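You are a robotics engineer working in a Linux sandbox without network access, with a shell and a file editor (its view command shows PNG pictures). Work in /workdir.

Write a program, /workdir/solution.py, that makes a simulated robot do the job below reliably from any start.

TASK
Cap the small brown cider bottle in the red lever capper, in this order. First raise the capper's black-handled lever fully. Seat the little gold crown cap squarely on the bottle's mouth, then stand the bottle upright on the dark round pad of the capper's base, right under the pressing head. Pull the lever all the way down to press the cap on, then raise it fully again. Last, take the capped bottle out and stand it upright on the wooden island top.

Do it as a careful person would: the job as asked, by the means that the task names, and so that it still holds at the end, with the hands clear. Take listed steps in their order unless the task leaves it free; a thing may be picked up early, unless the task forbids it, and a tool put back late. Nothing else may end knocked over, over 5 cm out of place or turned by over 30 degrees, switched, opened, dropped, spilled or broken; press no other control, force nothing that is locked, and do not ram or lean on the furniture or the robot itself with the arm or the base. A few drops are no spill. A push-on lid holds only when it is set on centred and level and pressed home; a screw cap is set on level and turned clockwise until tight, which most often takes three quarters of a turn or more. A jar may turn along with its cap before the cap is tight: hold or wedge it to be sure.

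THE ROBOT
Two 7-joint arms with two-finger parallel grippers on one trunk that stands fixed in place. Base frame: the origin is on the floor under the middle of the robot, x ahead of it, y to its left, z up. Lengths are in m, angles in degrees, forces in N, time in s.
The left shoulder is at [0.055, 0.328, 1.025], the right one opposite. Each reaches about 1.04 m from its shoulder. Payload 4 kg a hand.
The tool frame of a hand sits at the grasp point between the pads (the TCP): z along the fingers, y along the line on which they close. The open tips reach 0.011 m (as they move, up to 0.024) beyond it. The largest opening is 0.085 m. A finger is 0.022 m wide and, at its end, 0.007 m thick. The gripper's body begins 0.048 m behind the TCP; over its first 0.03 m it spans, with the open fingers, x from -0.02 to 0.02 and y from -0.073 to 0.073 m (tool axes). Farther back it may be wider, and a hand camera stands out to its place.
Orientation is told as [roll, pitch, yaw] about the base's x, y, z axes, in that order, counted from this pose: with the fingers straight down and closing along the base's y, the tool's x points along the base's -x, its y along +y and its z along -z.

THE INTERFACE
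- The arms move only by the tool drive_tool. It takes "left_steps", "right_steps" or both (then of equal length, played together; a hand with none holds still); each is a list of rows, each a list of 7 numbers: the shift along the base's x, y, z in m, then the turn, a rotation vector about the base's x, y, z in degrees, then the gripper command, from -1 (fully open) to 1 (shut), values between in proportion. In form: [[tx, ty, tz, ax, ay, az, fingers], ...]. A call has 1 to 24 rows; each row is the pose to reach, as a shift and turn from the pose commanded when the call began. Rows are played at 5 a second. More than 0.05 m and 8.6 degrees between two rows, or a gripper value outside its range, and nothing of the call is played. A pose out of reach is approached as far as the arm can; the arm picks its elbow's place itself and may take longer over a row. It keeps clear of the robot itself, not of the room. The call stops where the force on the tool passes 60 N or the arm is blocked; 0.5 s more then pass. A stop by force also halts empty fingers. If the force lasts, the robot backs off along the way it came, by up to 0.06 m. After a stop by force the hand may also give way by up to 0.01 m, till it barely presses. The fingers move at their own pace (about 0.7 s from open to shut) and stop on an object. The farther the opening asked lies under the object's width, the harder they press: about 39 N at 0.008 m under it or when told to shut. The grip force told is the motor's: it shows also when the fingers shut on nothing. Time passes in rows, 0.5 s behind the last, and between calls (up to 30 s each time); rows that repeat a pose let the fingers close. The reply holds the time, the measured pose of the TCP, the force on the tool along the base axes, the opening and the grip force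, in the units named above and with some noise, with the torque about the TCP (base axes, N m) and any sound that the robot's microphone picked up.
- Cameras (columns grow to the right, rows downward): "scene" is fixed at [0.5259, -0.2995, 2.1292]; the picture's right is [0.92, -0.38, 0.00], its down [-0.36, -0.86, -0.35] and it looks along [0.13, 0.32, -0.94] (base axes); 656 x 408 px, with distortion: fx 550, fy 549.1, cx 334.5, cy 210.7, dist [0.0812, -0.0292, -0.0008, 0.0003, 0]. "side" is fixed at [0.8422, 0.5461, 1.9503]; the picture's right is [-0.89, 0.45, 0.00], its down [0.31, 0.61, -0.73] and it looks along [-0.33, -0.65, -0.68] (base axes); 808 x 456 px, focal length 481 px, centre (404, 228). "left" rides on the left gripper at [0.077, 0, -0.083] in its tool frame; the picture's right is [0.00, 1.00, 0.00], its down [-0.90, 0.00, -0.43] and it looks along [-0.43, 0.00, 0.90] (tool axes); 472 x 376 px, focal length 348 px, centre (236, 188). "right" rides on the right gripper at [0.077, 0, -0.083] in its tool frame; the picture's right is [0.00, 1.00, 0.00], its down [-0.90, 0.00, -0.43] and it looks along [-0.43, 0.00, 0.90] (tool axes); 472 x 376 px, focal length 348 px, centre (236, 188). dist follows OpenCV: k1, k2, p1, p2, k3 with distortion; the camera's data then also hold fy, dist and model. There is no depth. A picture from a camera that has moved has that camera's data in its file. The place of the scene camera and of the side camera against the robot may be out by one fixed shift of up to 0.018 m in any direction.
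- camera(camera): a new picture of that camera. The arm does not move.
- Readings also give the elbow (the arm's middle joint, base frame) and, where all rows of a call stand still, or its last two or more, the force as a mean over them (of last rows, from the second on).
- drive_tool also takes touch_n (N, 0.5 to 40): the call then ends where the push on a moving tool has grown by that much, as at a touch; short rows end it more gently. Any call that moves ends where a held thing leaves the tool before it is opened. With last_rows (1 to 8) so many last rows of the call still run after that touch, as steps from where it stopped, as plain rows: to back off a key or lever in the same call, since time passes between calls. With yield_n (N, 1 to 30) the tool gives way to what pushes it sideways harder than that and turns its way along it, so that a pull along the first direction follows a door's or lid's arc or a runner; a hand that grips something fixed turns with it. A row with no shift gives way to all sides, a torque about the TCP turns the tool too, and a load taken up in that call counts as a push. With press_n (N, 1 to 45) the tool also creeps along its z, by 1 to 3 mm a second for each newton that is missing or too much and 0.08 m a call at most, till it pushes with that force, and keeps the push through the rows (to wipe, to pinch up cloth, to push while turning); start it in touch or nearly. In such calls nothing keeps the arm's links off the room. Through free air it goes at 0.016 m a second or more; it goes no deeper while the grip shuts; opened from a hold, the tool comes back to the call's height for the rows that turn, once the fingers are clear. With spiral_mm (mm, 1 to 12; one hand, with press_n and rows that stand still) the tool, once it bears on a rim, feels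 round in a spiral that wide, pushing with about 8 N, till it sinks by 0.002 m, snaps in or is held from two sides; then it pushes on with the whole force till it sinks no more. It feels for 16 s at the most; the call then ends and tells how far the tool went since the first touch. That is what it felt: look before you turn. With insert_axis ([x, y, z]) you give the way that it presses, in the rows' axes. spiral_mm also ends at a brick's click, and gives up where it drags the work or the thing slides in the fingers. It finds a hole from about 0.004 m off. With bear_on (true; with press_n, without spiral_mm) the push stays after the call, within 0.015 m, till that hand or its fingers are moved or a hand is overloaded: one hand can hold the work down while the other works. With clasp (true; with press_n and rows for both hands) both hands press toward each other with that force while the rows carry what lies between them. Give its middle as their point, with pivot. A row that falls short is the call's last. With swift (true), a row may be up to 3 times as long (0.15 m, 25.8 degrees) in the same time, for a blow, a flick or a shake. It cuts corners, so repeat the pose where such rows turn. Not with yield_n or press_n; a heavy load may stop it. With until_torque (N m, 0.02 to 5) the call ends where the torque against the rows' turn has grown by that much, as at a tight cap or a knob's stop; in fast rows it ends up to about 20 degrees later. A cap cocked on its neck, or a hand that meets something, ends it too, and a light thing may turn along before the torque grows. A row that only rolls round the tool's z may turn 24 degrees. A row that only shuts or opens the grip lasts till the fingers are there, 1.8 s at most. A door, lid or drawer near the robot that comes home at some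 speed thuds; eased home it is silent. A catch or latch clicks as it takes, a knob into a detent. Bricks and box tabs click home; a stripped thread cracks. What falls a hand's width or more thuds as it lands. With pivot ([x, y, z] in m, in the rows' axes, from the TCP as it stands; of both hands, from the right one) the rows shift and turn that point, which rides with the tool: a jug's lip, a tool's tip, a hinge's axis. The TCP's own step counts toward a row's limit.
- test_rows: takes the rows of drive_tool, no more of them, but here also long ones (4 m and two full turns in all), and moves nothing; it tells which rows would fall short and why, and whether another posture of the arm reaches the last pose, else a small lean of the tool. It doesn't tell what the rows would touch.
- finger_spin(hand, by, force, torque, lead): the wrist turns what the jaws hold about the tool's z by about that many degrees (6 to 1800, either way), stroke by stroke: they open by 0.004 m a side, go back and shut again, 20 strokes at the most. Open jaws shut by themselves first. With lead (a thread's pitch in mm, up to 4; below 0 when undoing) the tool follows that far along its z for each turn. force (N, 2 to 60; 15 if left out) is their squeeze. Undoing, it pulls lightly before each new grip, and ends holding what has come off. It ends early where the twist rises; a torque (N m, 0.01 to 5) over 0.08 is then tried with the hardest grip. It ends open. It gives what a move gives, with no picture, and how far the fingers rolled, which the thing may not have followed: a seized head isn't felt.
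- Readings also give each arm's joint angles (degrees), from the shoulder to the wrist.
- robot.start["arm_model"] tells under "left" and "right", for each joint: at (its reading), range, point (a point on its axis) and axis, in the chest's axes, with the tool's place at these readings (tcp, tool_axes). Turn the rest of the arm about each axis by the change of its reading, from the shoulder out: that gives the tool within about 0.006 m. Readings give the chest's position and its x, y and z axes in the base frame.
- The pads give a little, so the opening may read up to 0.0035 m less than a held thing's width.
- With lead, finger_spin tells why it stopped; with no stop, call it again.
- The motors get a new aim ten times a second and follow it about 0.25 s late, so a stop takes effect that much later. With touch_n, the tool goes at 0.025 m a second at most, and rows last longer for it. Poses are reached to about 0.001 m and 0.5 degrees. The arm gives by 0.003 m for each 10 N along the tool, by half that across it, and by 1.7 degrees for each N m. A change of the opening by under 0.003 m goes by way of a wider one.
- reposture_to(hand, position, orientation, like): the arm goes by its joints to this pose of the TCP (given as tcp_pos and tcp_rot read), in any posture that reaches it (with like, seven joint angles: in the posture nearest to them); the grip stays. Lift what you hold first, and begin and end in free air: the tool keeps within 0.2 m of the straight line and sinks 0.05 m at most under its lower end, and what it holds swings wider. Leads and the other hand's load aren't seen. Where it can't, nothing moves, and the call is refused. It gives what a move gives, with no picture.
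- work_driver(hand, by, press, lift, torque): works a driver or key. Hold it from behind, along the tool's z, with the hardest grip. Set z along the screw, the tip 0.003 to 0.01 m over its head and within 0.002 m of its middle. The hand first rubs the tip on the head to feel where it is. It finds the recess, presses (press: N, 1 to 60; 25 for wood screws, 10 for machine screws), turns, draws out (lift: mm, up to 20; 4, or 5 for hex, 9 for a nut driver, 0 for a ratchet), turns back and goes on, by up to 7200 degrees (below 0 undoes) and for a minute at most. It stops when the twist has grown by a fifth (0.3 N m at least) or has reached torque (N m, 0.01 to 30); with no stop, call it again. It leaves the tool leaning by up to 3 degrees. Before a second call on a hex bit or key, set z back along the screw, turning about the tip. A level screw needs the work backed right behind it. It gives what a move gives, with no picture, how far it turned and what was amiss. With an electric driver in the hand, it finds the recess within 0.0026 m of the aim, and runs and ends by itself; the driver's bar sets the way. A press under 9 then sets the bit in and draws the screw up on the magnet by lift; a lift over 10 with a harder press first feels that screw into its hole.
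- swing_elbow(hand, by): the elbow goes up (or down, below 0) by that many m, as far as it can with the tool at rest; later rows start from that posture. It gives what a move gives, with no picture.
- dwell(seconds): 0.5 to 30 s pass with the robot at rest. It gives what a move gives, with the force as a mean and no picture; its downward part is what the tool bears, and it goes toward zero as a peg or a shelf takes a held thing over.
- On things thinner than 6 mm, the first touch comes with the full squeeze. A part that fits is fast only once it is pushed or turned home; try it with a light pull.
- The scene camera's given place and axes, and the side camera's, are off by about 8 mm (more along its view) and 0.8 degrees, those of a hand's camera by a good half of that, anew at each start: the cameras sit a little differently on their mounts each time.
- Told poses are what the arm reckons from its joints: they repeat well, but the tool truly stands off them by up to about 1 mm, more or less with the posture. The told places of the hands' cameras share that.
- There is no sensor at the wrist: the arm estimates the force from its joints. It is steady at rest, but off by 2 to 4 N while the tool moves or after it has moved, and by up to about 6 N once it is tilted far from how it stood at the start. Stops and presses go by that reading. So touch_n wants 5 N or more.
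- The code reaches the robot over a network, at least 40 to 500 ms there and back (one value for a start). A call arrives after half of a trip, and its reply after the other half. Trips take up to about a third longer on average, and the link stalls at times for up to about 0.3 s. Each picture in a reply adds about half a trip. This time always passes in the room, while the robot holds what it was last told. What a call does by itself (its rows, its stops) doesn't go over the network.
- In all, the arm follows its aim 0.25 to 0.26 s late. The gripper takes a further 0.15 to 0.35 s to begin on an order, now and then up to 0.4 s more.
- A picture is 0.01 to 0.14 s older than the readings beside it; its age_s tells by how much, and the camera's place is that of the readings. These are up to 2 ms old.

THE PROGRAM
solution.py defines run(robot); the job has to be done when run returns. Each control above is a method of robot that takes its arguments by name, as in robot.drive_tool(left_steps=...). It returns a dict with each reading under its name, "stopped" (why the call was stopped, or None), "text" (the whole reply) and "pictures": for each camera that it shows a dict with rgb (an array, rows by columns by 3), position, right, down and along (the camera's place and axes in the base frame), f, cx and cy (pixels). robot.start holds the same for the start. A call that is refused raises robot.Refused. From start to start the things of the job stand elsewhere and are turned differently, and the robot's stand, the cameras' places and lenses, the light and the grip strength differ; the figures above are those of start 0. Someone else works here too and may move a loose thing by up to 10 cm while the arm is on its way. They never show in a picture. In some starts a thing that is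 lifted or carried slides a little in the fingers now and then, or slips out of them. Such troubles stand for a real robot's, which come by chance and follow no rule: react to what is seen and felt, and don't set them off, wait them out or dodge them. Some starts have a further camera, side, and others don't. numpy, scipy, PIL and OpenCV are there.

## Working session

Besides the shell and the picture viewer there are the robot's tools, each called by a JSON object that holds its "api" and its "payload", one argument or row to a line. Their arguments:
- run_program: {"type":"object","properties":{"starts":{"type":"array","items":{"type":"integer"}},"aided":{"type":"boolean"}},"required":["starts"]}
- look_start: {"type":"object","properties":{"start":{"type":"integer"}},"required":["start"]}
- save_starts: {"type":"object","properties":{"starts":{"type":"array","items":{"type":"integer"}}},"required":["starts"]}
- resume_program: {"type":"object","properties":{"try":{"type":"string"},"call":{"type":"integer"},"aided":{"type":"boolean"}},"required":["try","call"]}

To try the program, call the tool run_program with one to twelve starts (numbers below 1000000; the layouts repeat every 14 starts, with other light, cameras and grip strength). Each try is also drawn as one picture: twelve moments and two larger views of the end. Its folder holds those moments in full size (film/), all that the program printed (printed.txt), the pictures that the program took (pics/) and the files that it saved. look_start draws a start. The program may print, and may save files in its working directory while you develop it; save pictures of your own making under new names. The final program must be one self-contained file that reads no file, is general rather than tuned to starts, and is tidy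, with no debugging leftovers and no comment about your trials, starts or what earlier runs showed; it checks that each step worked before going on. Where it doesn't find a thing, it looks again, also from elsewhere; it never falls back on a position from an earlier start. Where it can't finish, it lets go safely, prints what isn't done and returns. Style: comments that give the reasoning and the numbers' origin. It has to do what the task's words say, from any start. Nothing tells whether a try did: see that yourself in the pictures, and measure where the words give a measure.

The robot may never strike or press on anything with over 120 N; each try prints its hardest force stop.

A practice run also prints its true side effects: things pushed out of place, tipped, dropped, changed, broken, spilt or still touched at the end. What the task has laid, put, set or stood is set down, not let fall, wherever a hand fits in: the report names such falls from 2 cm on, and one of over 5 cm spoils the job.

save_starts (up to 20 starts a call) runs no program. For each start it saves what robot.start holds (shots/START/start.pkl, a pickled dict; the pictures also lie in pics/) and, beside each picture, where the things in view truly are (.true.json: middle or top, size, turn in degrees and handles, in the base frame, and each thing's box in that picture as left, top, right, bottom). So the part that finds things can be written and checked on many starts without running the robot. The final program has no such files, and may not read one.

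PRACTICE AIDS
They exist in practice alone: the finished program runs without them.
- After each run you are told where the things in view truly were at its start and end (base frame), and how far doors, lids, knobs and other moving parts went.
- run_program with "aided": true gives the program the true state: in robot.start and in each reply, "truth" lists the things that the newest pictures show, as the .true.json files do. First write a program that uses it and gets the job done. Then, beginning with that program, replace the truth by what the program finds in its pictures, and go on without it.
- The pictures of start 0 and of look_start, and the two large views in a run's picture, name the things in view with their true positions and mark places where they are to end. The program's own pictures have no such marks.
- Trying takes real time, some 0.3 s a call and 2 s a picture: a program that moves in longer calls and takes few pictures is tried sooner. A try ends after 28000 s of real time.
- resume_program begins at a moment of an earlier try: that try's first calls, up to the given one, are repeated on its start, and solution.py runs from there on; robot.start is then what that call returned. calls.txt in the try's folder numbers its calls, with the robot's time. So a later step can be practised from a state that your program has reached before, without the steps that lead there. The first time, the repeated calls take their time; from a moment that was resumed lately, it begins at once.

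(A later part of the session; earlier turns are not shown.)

View /tmp/s.png

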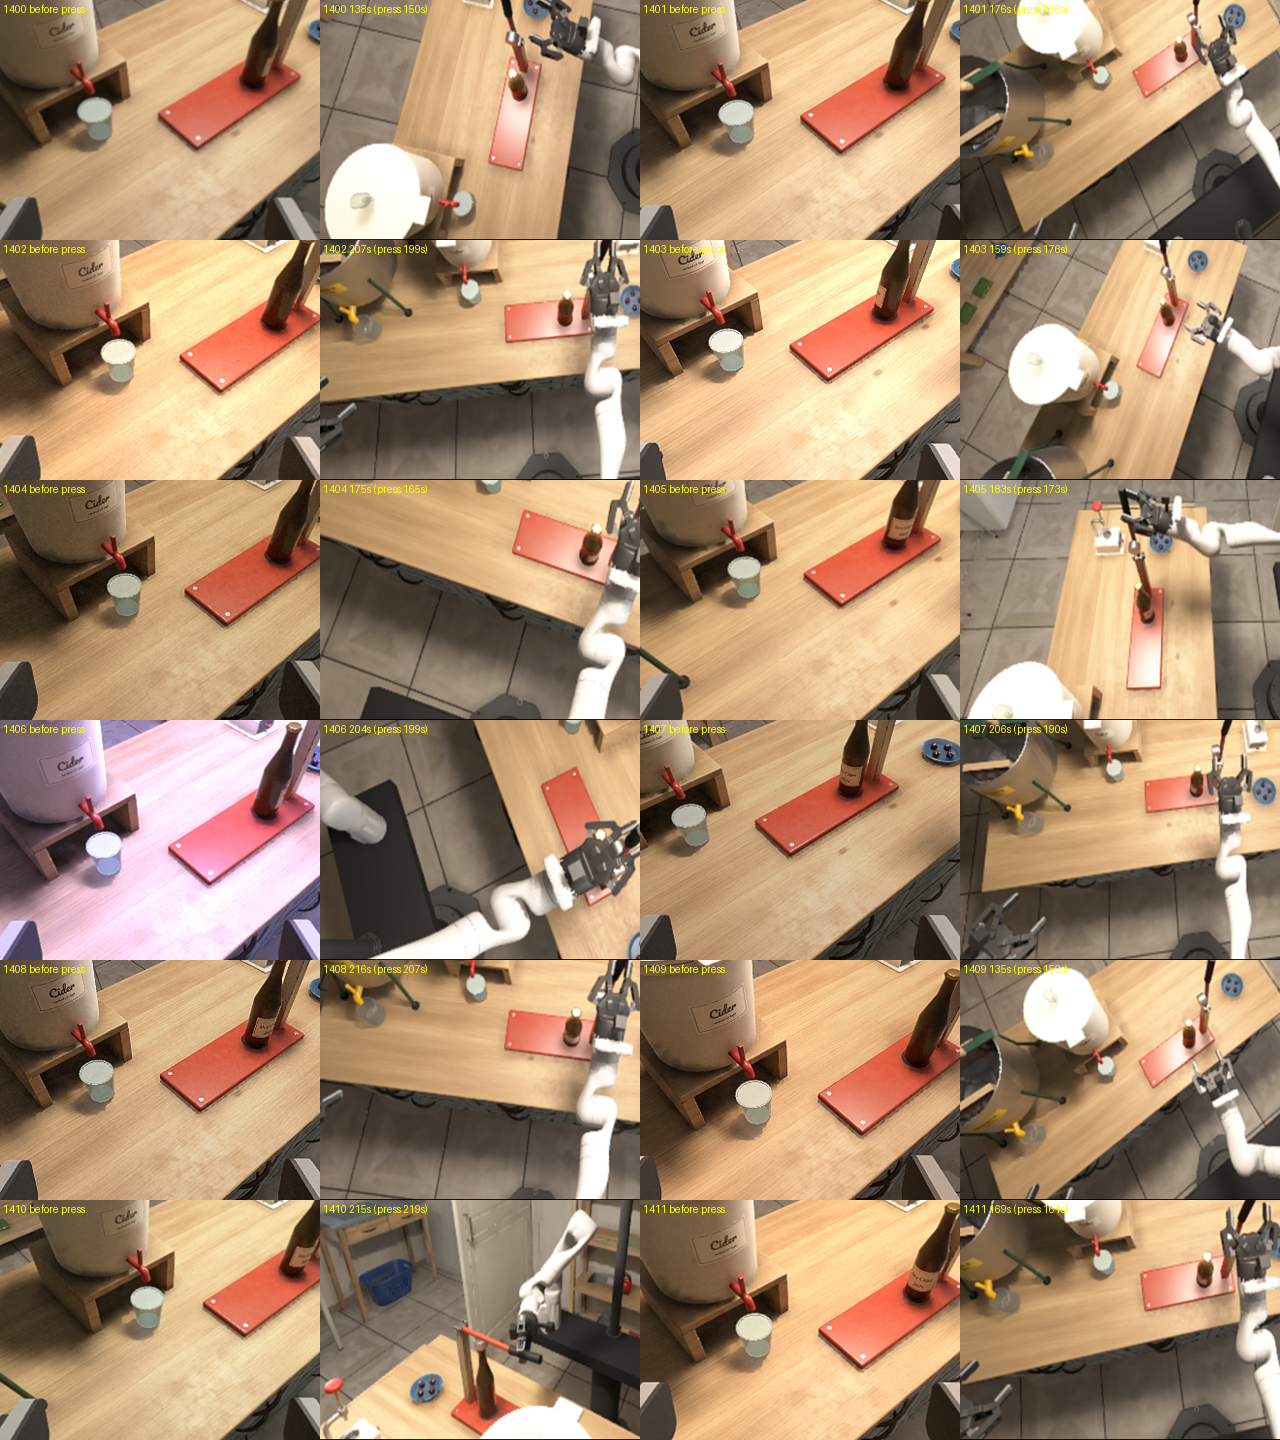

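{"api": "run_program", "payload": {
  "starts": [2112,2113,2114,2115,2116,2117,2118,2119,2120,2121,2126,2127]
}}

```text
start 2112: the program ran to its end; ended at 258 s after 175 calls; force stops 0; side effects: none; picture: runs/033_start2112/film.png
truly, at the start (base frame, m): bottle capper lever middle [0.794, 0.017, 1.13], turned to 10.0 degrees (shut -88.0, open 10.0); crown cap middle [0.59, 0.053, 0.863], turned 54.0 degrees; small cider bottle mouth top [0.565, 0.261, 1.1], turned -2.0 degrees; small cider bottle middle [0.565, 0.261, 0.98], turned -2.0 degrees; bottle capper bottle stand top [0.794, -0.06, 0.88], turned -180.0 degrees; bottling island top [0.6, 0.05, 0.86], turned 90.0 degrees
truly, at the end (base frame, m): bottle capper lever middle [0.794, -0.138, 1.325], turned to -88.0 degrees (shut -88.0, open 10.0); crown cap middle [0.607, 0.263, 1.103], turned 65.0 degrees; small cider bottle mouth top [0.607, 0.262, 1.1], turned -5.0 degrees; small cider bottle middle [0.607, 0.262, 0.98], turned -5.0 degrees; bottle capper bottle stand top [0.794, -0.06, 0.88], turned -180.0 degrees; bottling island top [0.6, 0.05, 0.86], turned 90.0 degrees
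truly, parts that move: bottle capper lever turns from -88 (shut) to 10 (open) degrees: 10 at the start, -88 to 10 on the way, -88 at the end; cider vat tap turns from 0 (shut) to 60 (open) degrees: 0 at the start, 0 to 0 on the way, 0 at the end; bottling island middle top drawer slides from 0 (shut) to 190 (open) mm: 0 at the start, 0 to 0 on the way, 0 at the end; cider vat lid turns from 0 (shut) to 100 (open) degrees: -0 at the start, -0 to -0 on the way, -0 at the end; bottling island right top drawer slides from 0 (shut) to 190 (open) mm: -0 at the start, -0 to -0 on the way, -0 at the end; bottling island middle middle drawer slides from 0 (shut) to 190 (open) mm: 0 at the start, 0 to 0 on the way, 0 at the end; cherry stoner stone drawer slides from 0 (shut) to 75 (open) mm: 0 at the start, 0 to 0 on the way, 0 at the end

start 2113: the program ran to its end; ended at 214 s after 170 calls; force stops 0; side effects: none; picture: runs/033_start2113/film.png
truly, at the start (base frame, m): bottle capper lever middle [0.73, -0.135, 1.13], turned to 10.0 degrees (shut -88.0, open 10.0); crown cap middle [0.612, -0.103, 0.863], turned -66.0 degrees; small cider bottle mouth top [0.569, 0.135, 1.1], turned -135.0 degrees; small cider bottle middle [0.569, 0.135, 0.98], turned -135.0 degrees; bottle capper bottle stand top [0.73, -0.212, 0.88], turned -180.0 degrees; bottling island top [0.6, -0.05, 0.86], turned 90.0 degrees
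truly, at the end (base frame, m): bottle capper lever middle [0.73, -0.29, 1.325], turned to -88.0 degrees (shut -88.0, open 10.0); crown cap middle [0.604, 0.14, 1.103], turned -45.0 degrees; small cider bottle mouth top [0.605, 0.139, 1.1], turned -129.0 degrees; small cider bottle middle [0.605, 0.139, 0.98], turned -129.0 degrees; bottle capper bottle stand top [0.73, -0.212, 0.88], turned -180.0 degrees; bottling island top [0.6, -0.05, 0.86], turned 90.0 degrees
truly, parts that move: bottle capper lever turns from -88 (shut) to 10 (open) degrees: 10 at the start, -88 to 10 on the way, -88 at the end; cider vat tap turns from 0 (shut) to 60 (open) degrees: 0 at the start, 0 to 0 on the way, 0 at the end; bottling island middle top drawer slides from 0 (shut) to 190 (open) mm: 0 at the start, 0 to 0 on the way, 0 at the end; cider vat lid turns from 0 (shut) to 100 (open) degrees: -0 at the start, -0 to -0 on the way, -0 at the end; bottling island right top drawer slides from 0 (shut) to 190 (open) mm: -0 at the start, -0 to -0 on the way, -0 at the end; bottling island middle middle drawer slides from 0 (shut) to 190 (open) mm: 0 at the start, 0 to 0 on the way, 0 at the end; cherry stoner stone drawer slides from 0 (shut) to 75 (open) mm: 0 at the start, 0 to 0 on the way, 0 at the end

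start 2114: the program ran to its end; ended at 233 s after 178 calls; force stops 0; side effects: none; picture: runs/033_start2114/film.png
truly, at the start (base frame, m): bottle capper lever middle [0.77, -0.033, 1.13], turned to 10.0 degrees (shut -88.0, open 10.0); crown cap middle [0.599, -0.027, 0.863], turned -116.0 degrees; small cider bottle mouth top [0.606, 0.166, 1.1], turned 10.0 degrees; small cider bottle middle [0.606, 0.166, 0.98], turned 10.0 degrees; bottle capper bottle stand top [0.77, -0.11, 0.88], turned -180.0 degrees; bottling island top [0.6, 0.0, 0.86], turned 90.0 degrees
truly, at the end (base frame, m): bottle capper lever middle [0.77, -0.188, 1.325], turned to -88.0 degrees (shut -88.0, open 10.0); crown cap middle [0.607, 0.169, 1.103], turned -114.0 degrees; small cider bottle mouth top [0.607, 0.17, 1.1], turned 10.0 degrees; small cider bottle middle [0.607, 0.17, 0.98], turned 10.0 degrees; bottle capper bottle stand top [0.77, -0.11, 0.88], turned -180.0 degrees; bottling island top [0.6, 0.0, 0.86], turned 90.0 degrees
truly, parts that move: bottle capper lever turns from -88 (shut) to 10 (open) degrees: 10 at the start, -88 to 10 on the way, -88 at the end; cider vat tap turns from 0 (shut) to 60 (open) degrees: 0 at the start, 0 to 0 on the way, 0 at the end; bottling island middle top drawer slides from 0 (shut) to 190 (open) mm: 0 at the start, 0 to 0 on the way, 0 at the end; cider vat lid turns from 0 (shut) to 100 (open) degrees: -0 at the start, -0 to -0 on the way, -0 at the end; bottling island right top drawer slides from 0 (shut) to 190 (open) mm: -0 at the start, -0 to -0 on the way, -0 at the end; bottling island middle middle drawer slides from 0 (shut) to 190 (open) mm: 0 at the start, 0 to 0 on the way, 0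 at the end

start 2115: the program ran to its end; ended at 230 s after 178 calls; force stops 0; side effects: none; picture: runs/033_start2115/film.png
truly, at the start (base frame, m): bottle capper lever middle [0.765, -0.033, 1.13], turned to 10.0 degrees (shut -88.0, open 10.0); crown cap middle [0.564, -0.013, 0.863], turned 150.0 degrees; small cider bottle mouth top [0.587, 0.242, 1.1], turned 86.0 degrees; small cider bottle middle [0.587, 0.242, 0.98], turned 86.0 degrees; bottle capper bottle stand top [0.765, -0.11, 0.88], turned -180.0 degrees; bottling island top [0.6, 0.0, 0.86], turned 90.0 degrees
truly, at the end (base frame, m): bottle capper lever middle [0.765, -0.188, 1.325], turned to -88.0 degrees (shut -88.0, open 10.0); crown cap middle [0.606, 0.243, 1.103], turned 176.0 degrees; small cider bottle mouth top [0.606, 0.244, 1.1], turned 86.0 degrees; small cider bottle middle [0.606, 0.244, 0.98], turned 86.0 degrees; bottle capper bottle stand top [0.765, -0.11, 0.88], turned -180.0 degrees; bottling island top [0.6, 0.0, 0.86], turned 90.0 degrees
truly, parts that move: bottle capper lever turns from -88 (shut) to 10 (open) degrees: 10 at the start, -88 to 10 on the way, -88 at the end; cider vat tap turns from 0 (shut) to 60 (open) degrees: 0 at the start, 0 to 0 on the way, 0 at the end; bottling island middle top drawer slides from 0 (shut) to 190 (open) mm: 0 at the start, 0 to 0 on the way, 0 at the end; cider vat lid turns from 0 (shut) to 100 (open) degrees: -0 at the start, -0 to -0 on the way, -0 at the end; bottling island right top drawer slides from 0 (shut) to 190 (open) mm: -0 at the start, -0 to -0 on the way, -0 at the end; bottling island left top drawer slides from 0 (shut) to 190 (open) mm: 0 at the start, 0 to 0 on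 the way, 0 at the end

start 2116: the program ran to its end; ended at 275 s after 185 calls; force stops 0; side effects: none; picture: runs/033_start2116/film.png
truly, at the start (base frame, m): bottle capper lever middle [0.73, -0.067, 1.13], turned to 10.0 degrees (shut -88.0, open 10.0); crown cap middle [0.555, 0.019, 0.863], turned 104.0 degrees; small cider bottle mouth top [0.572, 0.194, 1.1], turned 91.0 degrees; small cider bottle middle [0.572, 0.194, 0.98], turned 91.0 degrees; bottle capper bottle stand top [0.73, -0.144, 0.88], turned -180.0 degrees; bottling island top [0.6, 0.0, 0.86], turned 90.0 degrees
truly, at the end (base frame, m): bottle capper lever middle [0.73, -0.222, 1.325], turned to -88.0 degrees (shut -88.0, open 10.0); crown cap middle [0.607, 0.195, 1.103], turned 96.0 degrees; small cider bottle mouth top [0.608, 0.195, 1.1], turned 89.0 degrees; small cider bottle middle [0.608, 0.195, 0.98], turned 89.0 degrees; bottle capper bottle stand top [0.73, -0.144, 0.88], turned -180.0 degrees; bottling island top [0.6, 0.0, 0.86], turned 90.0 degrees
truly, parts that move: bottle capper lever turns from -88 (shut) to 10 (open) degrees: 10 at the start, -88 to 10 on the way, -88 at the end; cider vat tap turns from 0 (shut) to 60 (open) degrees: 0 at the start, 0 to 0 on the way, 0 at the end; bottling island middle top drawer slides from 0 (shut) to 190 (open) mm: 0 at the start, 0 to 0 on the way, 0 at the end; cider vat lid turns from 0 (shut) to 100 (open) degrees: -0 at the start, -0 to -0 on the way, -0 at the end; bottling island middle middle drawer slides from 0 (shut) to 190 (open) mm: 0 at the start, 0 to 0 on the way, 0 at the end; bottling island right top drawer slides from 0 (shut) to 190 (open) mm: -0 at the start,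 -0 to -0 on the way, -0 at the end; cherry stoner stone drawer slides from 0 (shut) to 75 (open) mm: 0 at the start, 0 to 0 on the way, 0 at the end; cherry stoner plunger slides from 0 (shut) to 62 (open) mm: -0 at the start, -0 to -0 on the way, -0 at the end

start 2117: the program ran to its end; ended at 244 s after 172 calls; force stops 0; side effects: none; picture: runs/033_start2117/film.png
truly, at the start (base frame, m): bottle capper lever middle [0.802, -0.033, 1.13], turned to 10.0 degrees (shut -88.0, open 10.0); crown cap middle [0.619, 0.015, 0.863], turned -151.0 degrees; small cider bottle mouth top [0.578, 0.247, 1.1], turned -179.0 degrees; small cider bottle middle [0.578, 0.247, 0.98], turned -179.0 degrees; bottle capper bottle stand top [0.802, -0.11, 0.88], turned -180.0 degrees; bottling island top [0.6, 0.0, 0.86], turned 90.0 degrees
truly, at the end (base frame, m): bottle capper lever middle [0.802, -0.188, 1.325], turned to -88.0 degrees (shut -88.0, open 10.0); crown cap middle [0.607, 0.245, 1.103], turned -148.0 degrees; small cider bottle mouth top [0.608, 0.245, 1.1], turned 180.0 degrees; small cider bottle middle [0.608, 0.245, 0.98], turned 180.0 degrees; bottle capper bottle stand top [0.802, -0.11, 0.88], turned -180.0 degrees; bottling island top [0.6, 0.0, 0.86], turned 90.0 degrees
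truly, parts that move: bottle capper lever turns from -88 (shut) to 10 (open) degrees: 10 at the start, -88 to 10 on the way, -88 at the end; cider vat tap turns from 0 (shut) to 60 (open) degrees: 0 at the start, 0 to 0 on the way, 0 at the end; bottling island middle top drawer slides from 0 (shut) to 190 (open) mm: 0 at the start, 0 to 0 on the way, 0 at the end; cider vat lid turns from 0 (shut) to 100 (open) degrees: -0 at the start, -0 to -0 on the way, -0 at the end; bottling island left top drawer slides from 0 (shut) to 190 (open) mm: 0 at the start, 0 to 0 on the way, 0 at the end; bottling island right top drawer slides from 0 (shut) to 190 (open) mm: -0 at the start, -0 to -0 on the way, -0 at the end; cherry stoner stone drawer slides from 0 (shut) to 75 (open) mm: 0 at the start, 0 to 0 on the way, 0 at the end; cherry stoner plunger slides from 0 (shut) to 62 (open) mm: -0 at the start, -0 to -0 on the way, -0 at the end

start 2118: the program ran to its end; ended at 219 s after 174 calls; force stops 0; side effects: none; picture: runs/033_start2118/film.png
truly, at the start (base frame, m): bottle capper lever middle [0.73, -0.085, 1.13], turned to 10.0 degrees (shut -88.0, open 10.0); crown cap middle [0.621, -0.078, 0.863], turned -90.0 degrees; small cider bottle mouth top [0.585, 0.186, 1.1], turned 32.0 degrees; small cider bottle middle [0.585, 0.186, 0.98], turned 32.0 degrees; bottle capper bottle stand top [0.73, -0.162, 0.88], turned -180.0 degrees; bottling island top [0.6, 0.0, 0.86], turned 90.0 degrees
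truly, at the end (base frame, m): bottle capper lever middle [0.73, -0.24, 1.325], turned to -88.0 degrees (shut -88.0, open 10.0); crown cap middle [0.607, 0.187, 1.103], turned -85.0 degrees; small cider bottle mouth top [0.607, 0.187, 1.1], turned 29.0 degrees; small cider bottle middle [0.607, 0.187, 0.98], turned 29.0 degrees; bottle capper bottle stand top [0.73, -0.162, 0.88], turned -180.0 degrees; bottling island top [0.6, 0.0, 0.86], turned 90.0 degrees
truly, parts that move: bottle capper lever turns from -88 (shut) to 10 (open) degrees: 10 at the start, -88 to 10 on the way, -88 at the end; cider vat tap turns from 0 (shut) to 60 (open) degrees: 0 at the start, 0 to 0 on the way, 0 at the end; bottling island middle top drawer slides from 0 (shut) to 190 (open) mm: 0 at the start, 0 to 0 on the way, 0 at the end; cider vat lid turns from 0 (shut) to 100 (open) degrees: -0 at the start, -0 to -0 on the way, -0 at the end; bottling island right top drawer slides from 0 (shut) to 190 (open) mm: -0 at the start, -0 to -0 on the way, -0 at the end; bottling island middle middle drawer slides from 0 (shut) to 190 (open) mm: 0 at the start, 0 to 0 on the way, 0 at the end; cherry stoner stone drawer slides from 0 (shut) to 75 (open) mm: 0 at the start, 0 to 0 on the way, 0 at the end

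start 2119: the program ran to its end; ended at 217 s after 171 calls; force stops 0; side effects: none; picture: runs/033_start2119/film.png
truly, at the start (base frame, m): bottle capper lever middle [0.818, -0.083, 1.13], turned to 10.0 degrees (shut -88.0, open 10.0); crown cap middle [0.577, -0.102, 0.863], turned -66.0 degrees; small cider bottle mouth top [0.589, 0.131, 1.1], turned -63.0 degrees; small cider bottle middle [0.589, 0.131, 0.98], turned -63.0 degrees; bottle capper bottle stand top [0.818, -0.16, 0.88], turned -180.0 degrees; bottling island top [0.6, -0.05, 0.86], turned 90.0 degrees
truly, at the end (base frame, m): bottle capper lever middle [0.818, -0.238, 1.325], turned to -88.0 degrees (shut -88.0, open 10.0); crown cap middle [0.606, 0.131, 1.103], turned -53.0 degrees; small cider bottle mouth top [0.606, 0.131, 1.1], turned -64.0 degrees; small cider bottle middle [0.606, 0.131, 0.98], turned -64.0 degrees; bottle capper bottle stand top [0.818, -0.16, 0.88], turned -180.0 degrees; bottling island top [0.6, -0.05, 0.86], turned 90.0 degrees
truly, parts that move: bottle capper lever turns from -88 (shut) to 10 (open) degrees: 10 at the start, -88 to 10 on the way, -88 at the end; cider vat tap turns from 0 (shut) to 60 (open) degrees: 0 at the start, 0 to 0 on the way, 0 at the end; bottling island middle top drawer slides from 0 (shut) to 190 (open) mm: 0 at the start, 0 to 0 on the way, 0 at the end; cider vat lid turns from 0 (shut) to 100 (open) degrees: -0 at the start, -0 to -0 on the way, -0 at the end; bottling island middle middle drawer slides from 0 (shut) to 190 (open) mm: 0 at the start, 0 to 0 on the way, 0 at the end; bottling island right top drawer slides from 0 (shut) to 190 (open) mm: -0 at the start, -0 to -0 on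 the way, -0 at the end; cherry stoner stone drawer slides from 0 (shut) to 75 (open) mm: 0 at the start, 0 to 0 on the way, 0 at the end; cherry stoner plunger slides from 0 (shut) to 62 (open) mm: -0 at the start, -0 to -0 on the way, -0 at the end

start 2120: the program ran to its end; ended at 236 s after 177 calls; force stops 0; side effects: none; picture: runs/033_start2120/film.png
truly, at the start (base frame, m): bottle capper lever middle [0.73, -0.024, 1.13], turned to 10.0 degrees (shut -88.0, open 10.0); crown cap middle [0.605, 0.065, 0.863], turned 73.0 degrees; small cider bottle mouth top [0.65, 0.266, 1.1], turned 15.0 degrees; small cider bottle middle [0.65, 0.266, 0.98], turned 15.0 degrees; bottle capper bottle stand top [0.73, -0.101, 0.88], turned -180.0 degrees; bottling island top [0.6, 0.05, 0.86], turned 90.0 degrees
truly, at the end (base frame, m): bottle capper lever middle [0.73, -0.179, 1.325], turned to -88.0 degrees (shut -88.0, open 10.0); crown cap middle [0.605, 0.27, 1.103], turned 71.0 degrees; small cider bottle mouth top [0.605, 0.269, 1.1], turned 17.0 degrees; small cider bottle middle [0.605, 0.269, 0.98], turned 17.0 degrees; bottle capper bottle stand top [0.73, -0.101, 0.88], turned -180.0 degrees; bottling island top [0.6, 0.05, 0.86], turned 90.0 degrees
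truly, parts that move: bottle capper lever turns from -88 (shut) to 10 (open) degrees: 10 at the start, -88 to 10 on the way, -88 at the end; cider vat tap turns from 0 (shut) to 60 (open) degrees: 0 at the start, 0 to 0 on the way, 0 at the end; bottling island middle top drawer slides from 0 (shut) to 190 (open) mm: 0 at the start, 0 to 0 on the way, 0 at the end; cider vat lid turns from 0 (shut) to 100 (open) degrees: -0 at the start, -0 to -0 on the way, -0 at the end; bottling island middle middle drawer slides from 0 (shut) to 190 (open) mm: 0 at the start, 0 to 0 on the way, 0 at the end; bottling island right top drawer slides from 0 (shut) to 190 (open) mm: -0 at the start, -0 to -0 on the way, -0 at the end

start 2121: the program ran to its end; ended at 248 s after 169 calls; force stops 0; side effects: none; picture: runs/033_start2121/film.png
truly, at the start (base frame, m): bottle capper lever middle [0.862, 0.017, 1.13], turned to 10.0 degrees (shut -88.0, open 10.0); crown cap middle [0.644, 0.012, 0.863], turned 21.0 degrees; small cider bottle mouth top [0.645, 0.265, 1.1], turned -114.0 degrees; small cider bottle middle [0.645, 0.265, 0.98], turned -114.0 degrees; bottle capper bottle stand top [0.862, -0.06, 0.88], turned -180.0 degrees; bottling island top [0.65, 0.05, 0.86], turned 90.0 degrees
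truly, at the end (base frame, m): bottle capper lever middle [0.862, -0.138, 1.325], turned to -88.0 degrees (shut -88.0, open 10.0); crown cap middle [0.653, 0.265, 1.103], turned 34.0 degrees; small cider bottle mouth top [0.654, 0.265, 1.1], turned -114.0 degrees; small cider bottle middle [0.654, 0.265, 0.98], turned -114.0 degrees; bottle capper bottle stand top [0.862, -0.06, 0.88], turned -180.0 degrees; bottling island top [0.65, 0.05, 0.86], turned 90.0 degrees
truly, parts that move: bottle capper lever turns from -88 (shut) to 10 (open) degrees: 10 at the start, -88 to 10 on the way, -88 at the end; cider vat tap turns from 0 (shut) to 60 (open) degrees: 0 at the start, 0 to 0 on the way, 0 at the end; bottling island middle top drawer slides from 0 (shut) to 190 (open) mm: 0 at the start, 0 to 0 on the way, 0 at the end; cider vat lid turns from 0 (shut) to 100 (open) degrees: -0 at the start, -0 to -0 on the way, -0 at the end; bottling island right top drawer slides from 0 (shut) to 190 (open) mm: -0 at the start, -0 to -0 on the way, -0 at the end; bottling island middle middle drawer slides from 0 (shut) to 190 (open) mm: 0 at the start, 0 to 0 on the way, 0 at the end; cherry stoner stone drawer slides from 0 (shut) to 75 (open) mm: 0 at the start, 0 to 0 on the way, 0 at the end

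start 2126: the program ran to its end; ended at 217 s after 175 calls; force stops 0; side effects: none; picture: runs/033_start2126/film.png
truly, at the start (base frame, m): bottle capper lever middle [0.794, 0.017, 1.13], turned to 10.0 degrees (shut -88.0, open 10.0); crown cap middle [0.59, 0.053, 0.863], turned 54.0 degrees; small cider bottle mouth top [0.565, 0.261, 1.1], turned -2.0 degrees; small cider bottle middle [0.565, 0.261, 0.98], turned -2.0 degrees; bottle capper bottle stand top [0.794, -0.06, 0.88], turned -180.0 degrees; bottling island top [0.6, 0.05, 0.86], turned 90.0 degrees
truly, at the end (base frame, m): bottle capper lever middle [0.794, -0.138, 1.325], turned to -88.0 degrees (shut -88.0, open 10.0); crown cap middle [0.606, 0.263, 1.103], turned 66.0 degrees; small cider bottle mouth top [0.607, 0.263, 1.1], turned -4.0 degrees; small cider bottle middle [0.607, 0.263, 0.98], turned -4.0 degrees; bottle capper bottle stand top [0.794, -0.06, 0.88], turned -180.0 degrees; bottling island top [0.6, 0.05, 0.86], turned 90.0 degrees
truly, parts that move: bottle capper lever turns from -88 (shut) to 10 (open) degrees: 10 at the start, -88 to 10 on the way, -88 at the end; cider vat tap turns from 0 (shut) to 60 (open) degrees: 0 at the start, 0 to 0 on the way, 0 at the end; bottling island middle top drawer slides from 0 (shut) to 190 (open) mm: 0 at the start, 0 to 0 on the way, 0 at the end; cider vat lid turns from 0 (shut) to 100 (open) degrees: -0 at the start, -0 to -0 on the way, -0 at the end; bottling island right top drawer slides from 0 (shut) to 190 (open) mm: -0 at the start, -0 to -0 on the way, -0 at the end; bottling island middle middle drawer slides from 0 (shut) to 190 (open) mm: 0 at the start, 0 to 0 on the way, 0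 at the end; cherry stoner stone drawer slides from 0 (shut) to 75 (open) mm: 0 at the start, 0 to 0 on the way, 0 at the end

start 2127: the program ran to its end; ended at 238 s after 169 calls; force stops 0; side effects: none; picture: runs/033_start2127/film.png
truly, at the start (base frame, m): bottle capper lever middle [0.73, -0.135, 1.13], turned to 10.0 degrees (shut -88.0, open 10.0); crown cap middle [0.612, -0.103, 0.863], turned -66.0 degrees; small cider bottle mouth top [0.569, 0.135, 1.1], turned -135.0 degrees; small cider bottle middle [0.569, 0.135, 0.98], turned -135.0 degrees; bottle capper bottle stand top [0.73, -0.212, 0.88], turned -180.0 degrees; bottling island top [0.6, -0.05, 0.86], turned 90.0 degrees
truly, at the end (base frame, m): bottle capper lever middle [0.73, -0.29, 1.325], turned to -88.0 degrees (shut -88.0, open 10.0); crown cap middle [0.607, 0.132, 1.103], turned -57.0 degrees; small cider bottle mouth top [0.607, 0.132, 1.1], turned -138.0 degrees; small cider bottle middle [0.607, 0.132, 0.98], turned -138.0 degrees; bottle capper bottle stand top [0.73, -0.212, 0.88], turned -180.0 degrees; bottling island top [0.6, -0.05, 0.86], turned 90.0 degrees
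truly, parts that move: bottle capper lever turns from -88 (shut) to 10 (open) degrees: 10 at the start, -88 to 10 on the way, -88 at the end; cider vat tap turns from 0 (shut) to 60 (open) degrees: 0 at the start, 0 to 0 on the way, 0 at the end; bottling island middle top drawer slides from 0 (shut) to 190 (open) mm: 0 at the start, 0 to 0 on the way, 0 at the end; cider vat lid turns from 0 (shut) to 100 (open) degrees: -0 at the start, -0 to -0 on the way, -0 at the end; bottling island right top drawer slides from 0 (shut) to 190 (open) mm: -0 at the start, -0 to -0 on the way, -0 at the end; bottling island middle middle drawer slides from 0 (shut) to 190 (open) mm: 0 at the start, 0 to 0 on the way, 0 at the end; cherry stoner stone drawer slides from 0 (shut) to 75 (open) mm: 0 at the start, 0 to 0 on the way, 0 at the end; cherry stoner plunger slides from 0 (shut) to 62 (open) mm: -0 at the start, -0 to -0 on the way, -0 at the end
```

```bash
cd /workdir; python dev/mp.py 033; cat runs/033*/printed.txt; md5sum solution.py runs/033_start2127/solution.py
```

```text
033_start2112 press held at 181.7 film 192
033_start2113 press held at 150.6 film 141
033_start2114 press held at 170.6 film 176
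033_start2115 press held at 163.0 film 173
033_start2116 press held at 192.3 film 200
033_start2117 press held at 173.5 film 184
033_start2118 press held at 156.7 film 165
033_start2119 press held at 153.4 film 141
033_start2120 press held at 166.6 film 172
033_start2121 press held at 173.1 film 179
033_start2126 press held at 155.0 film 146
033_start2127 press held at 165.2 film 176
f496793b9a48b740941c490411109e7d  solution.py
f496793b9a48b740941c490411109e7d  runs/033_start2127/solution.py
```

View /tmp/s.png

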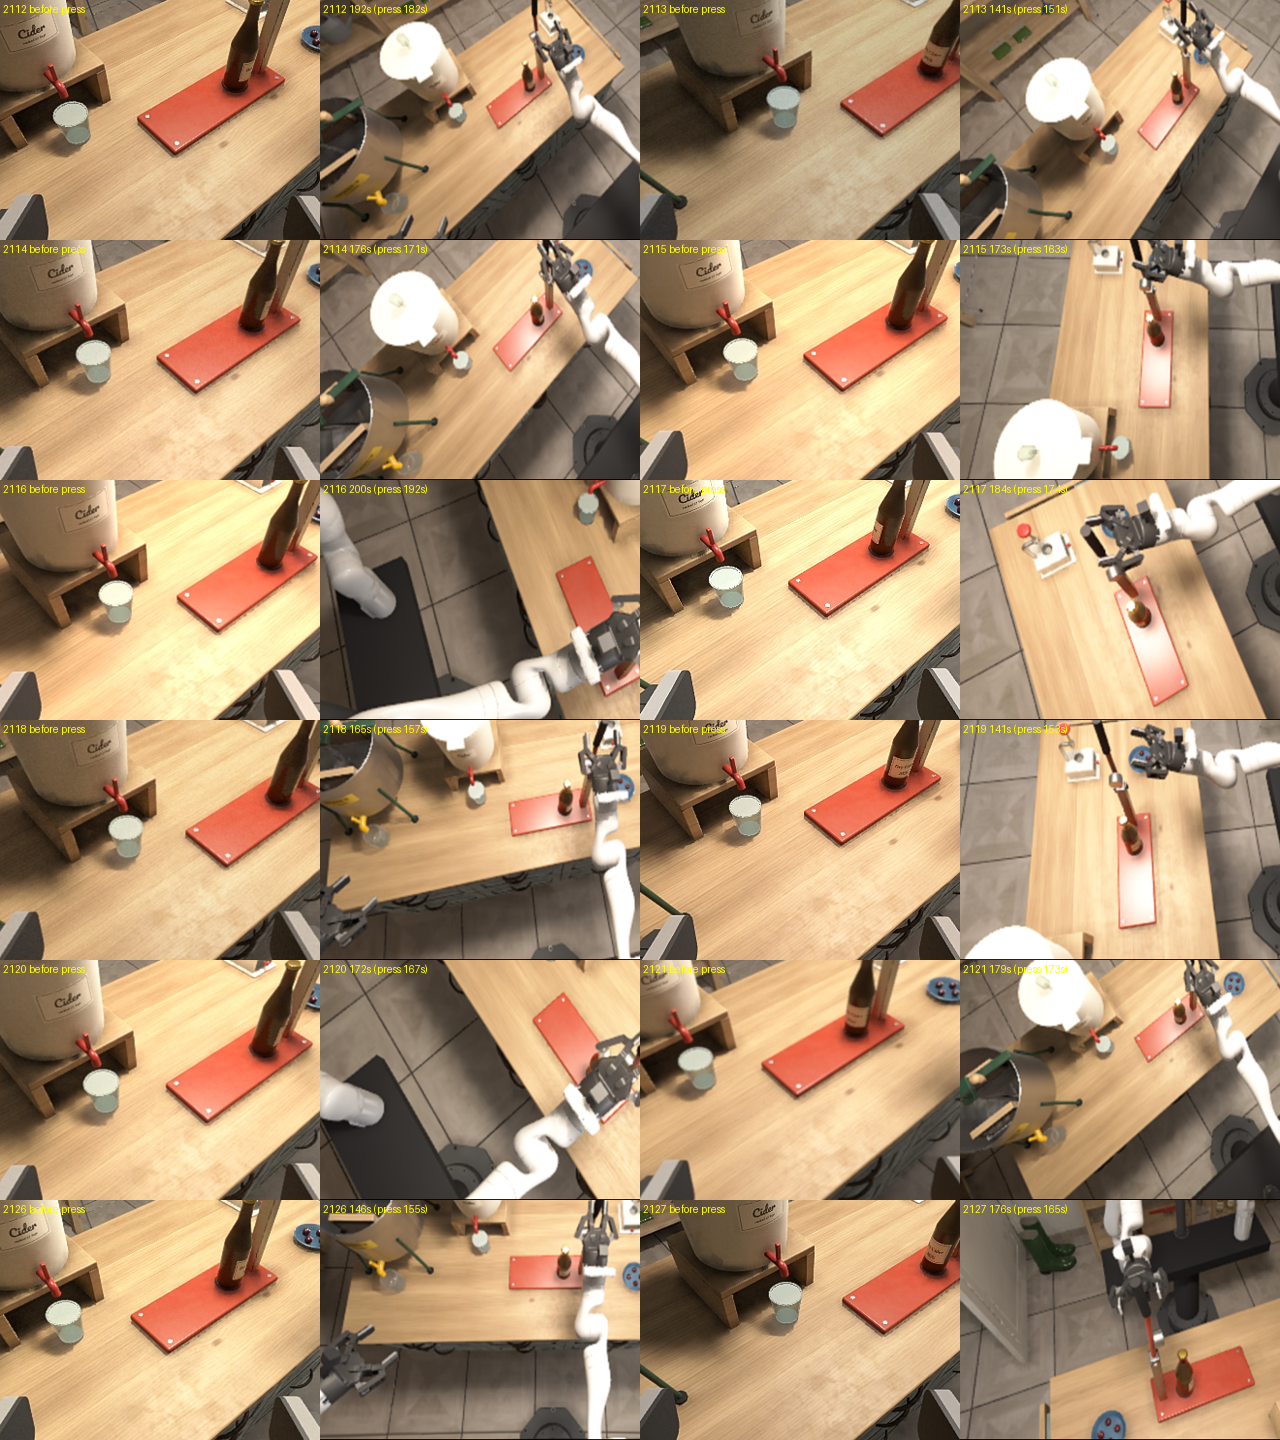

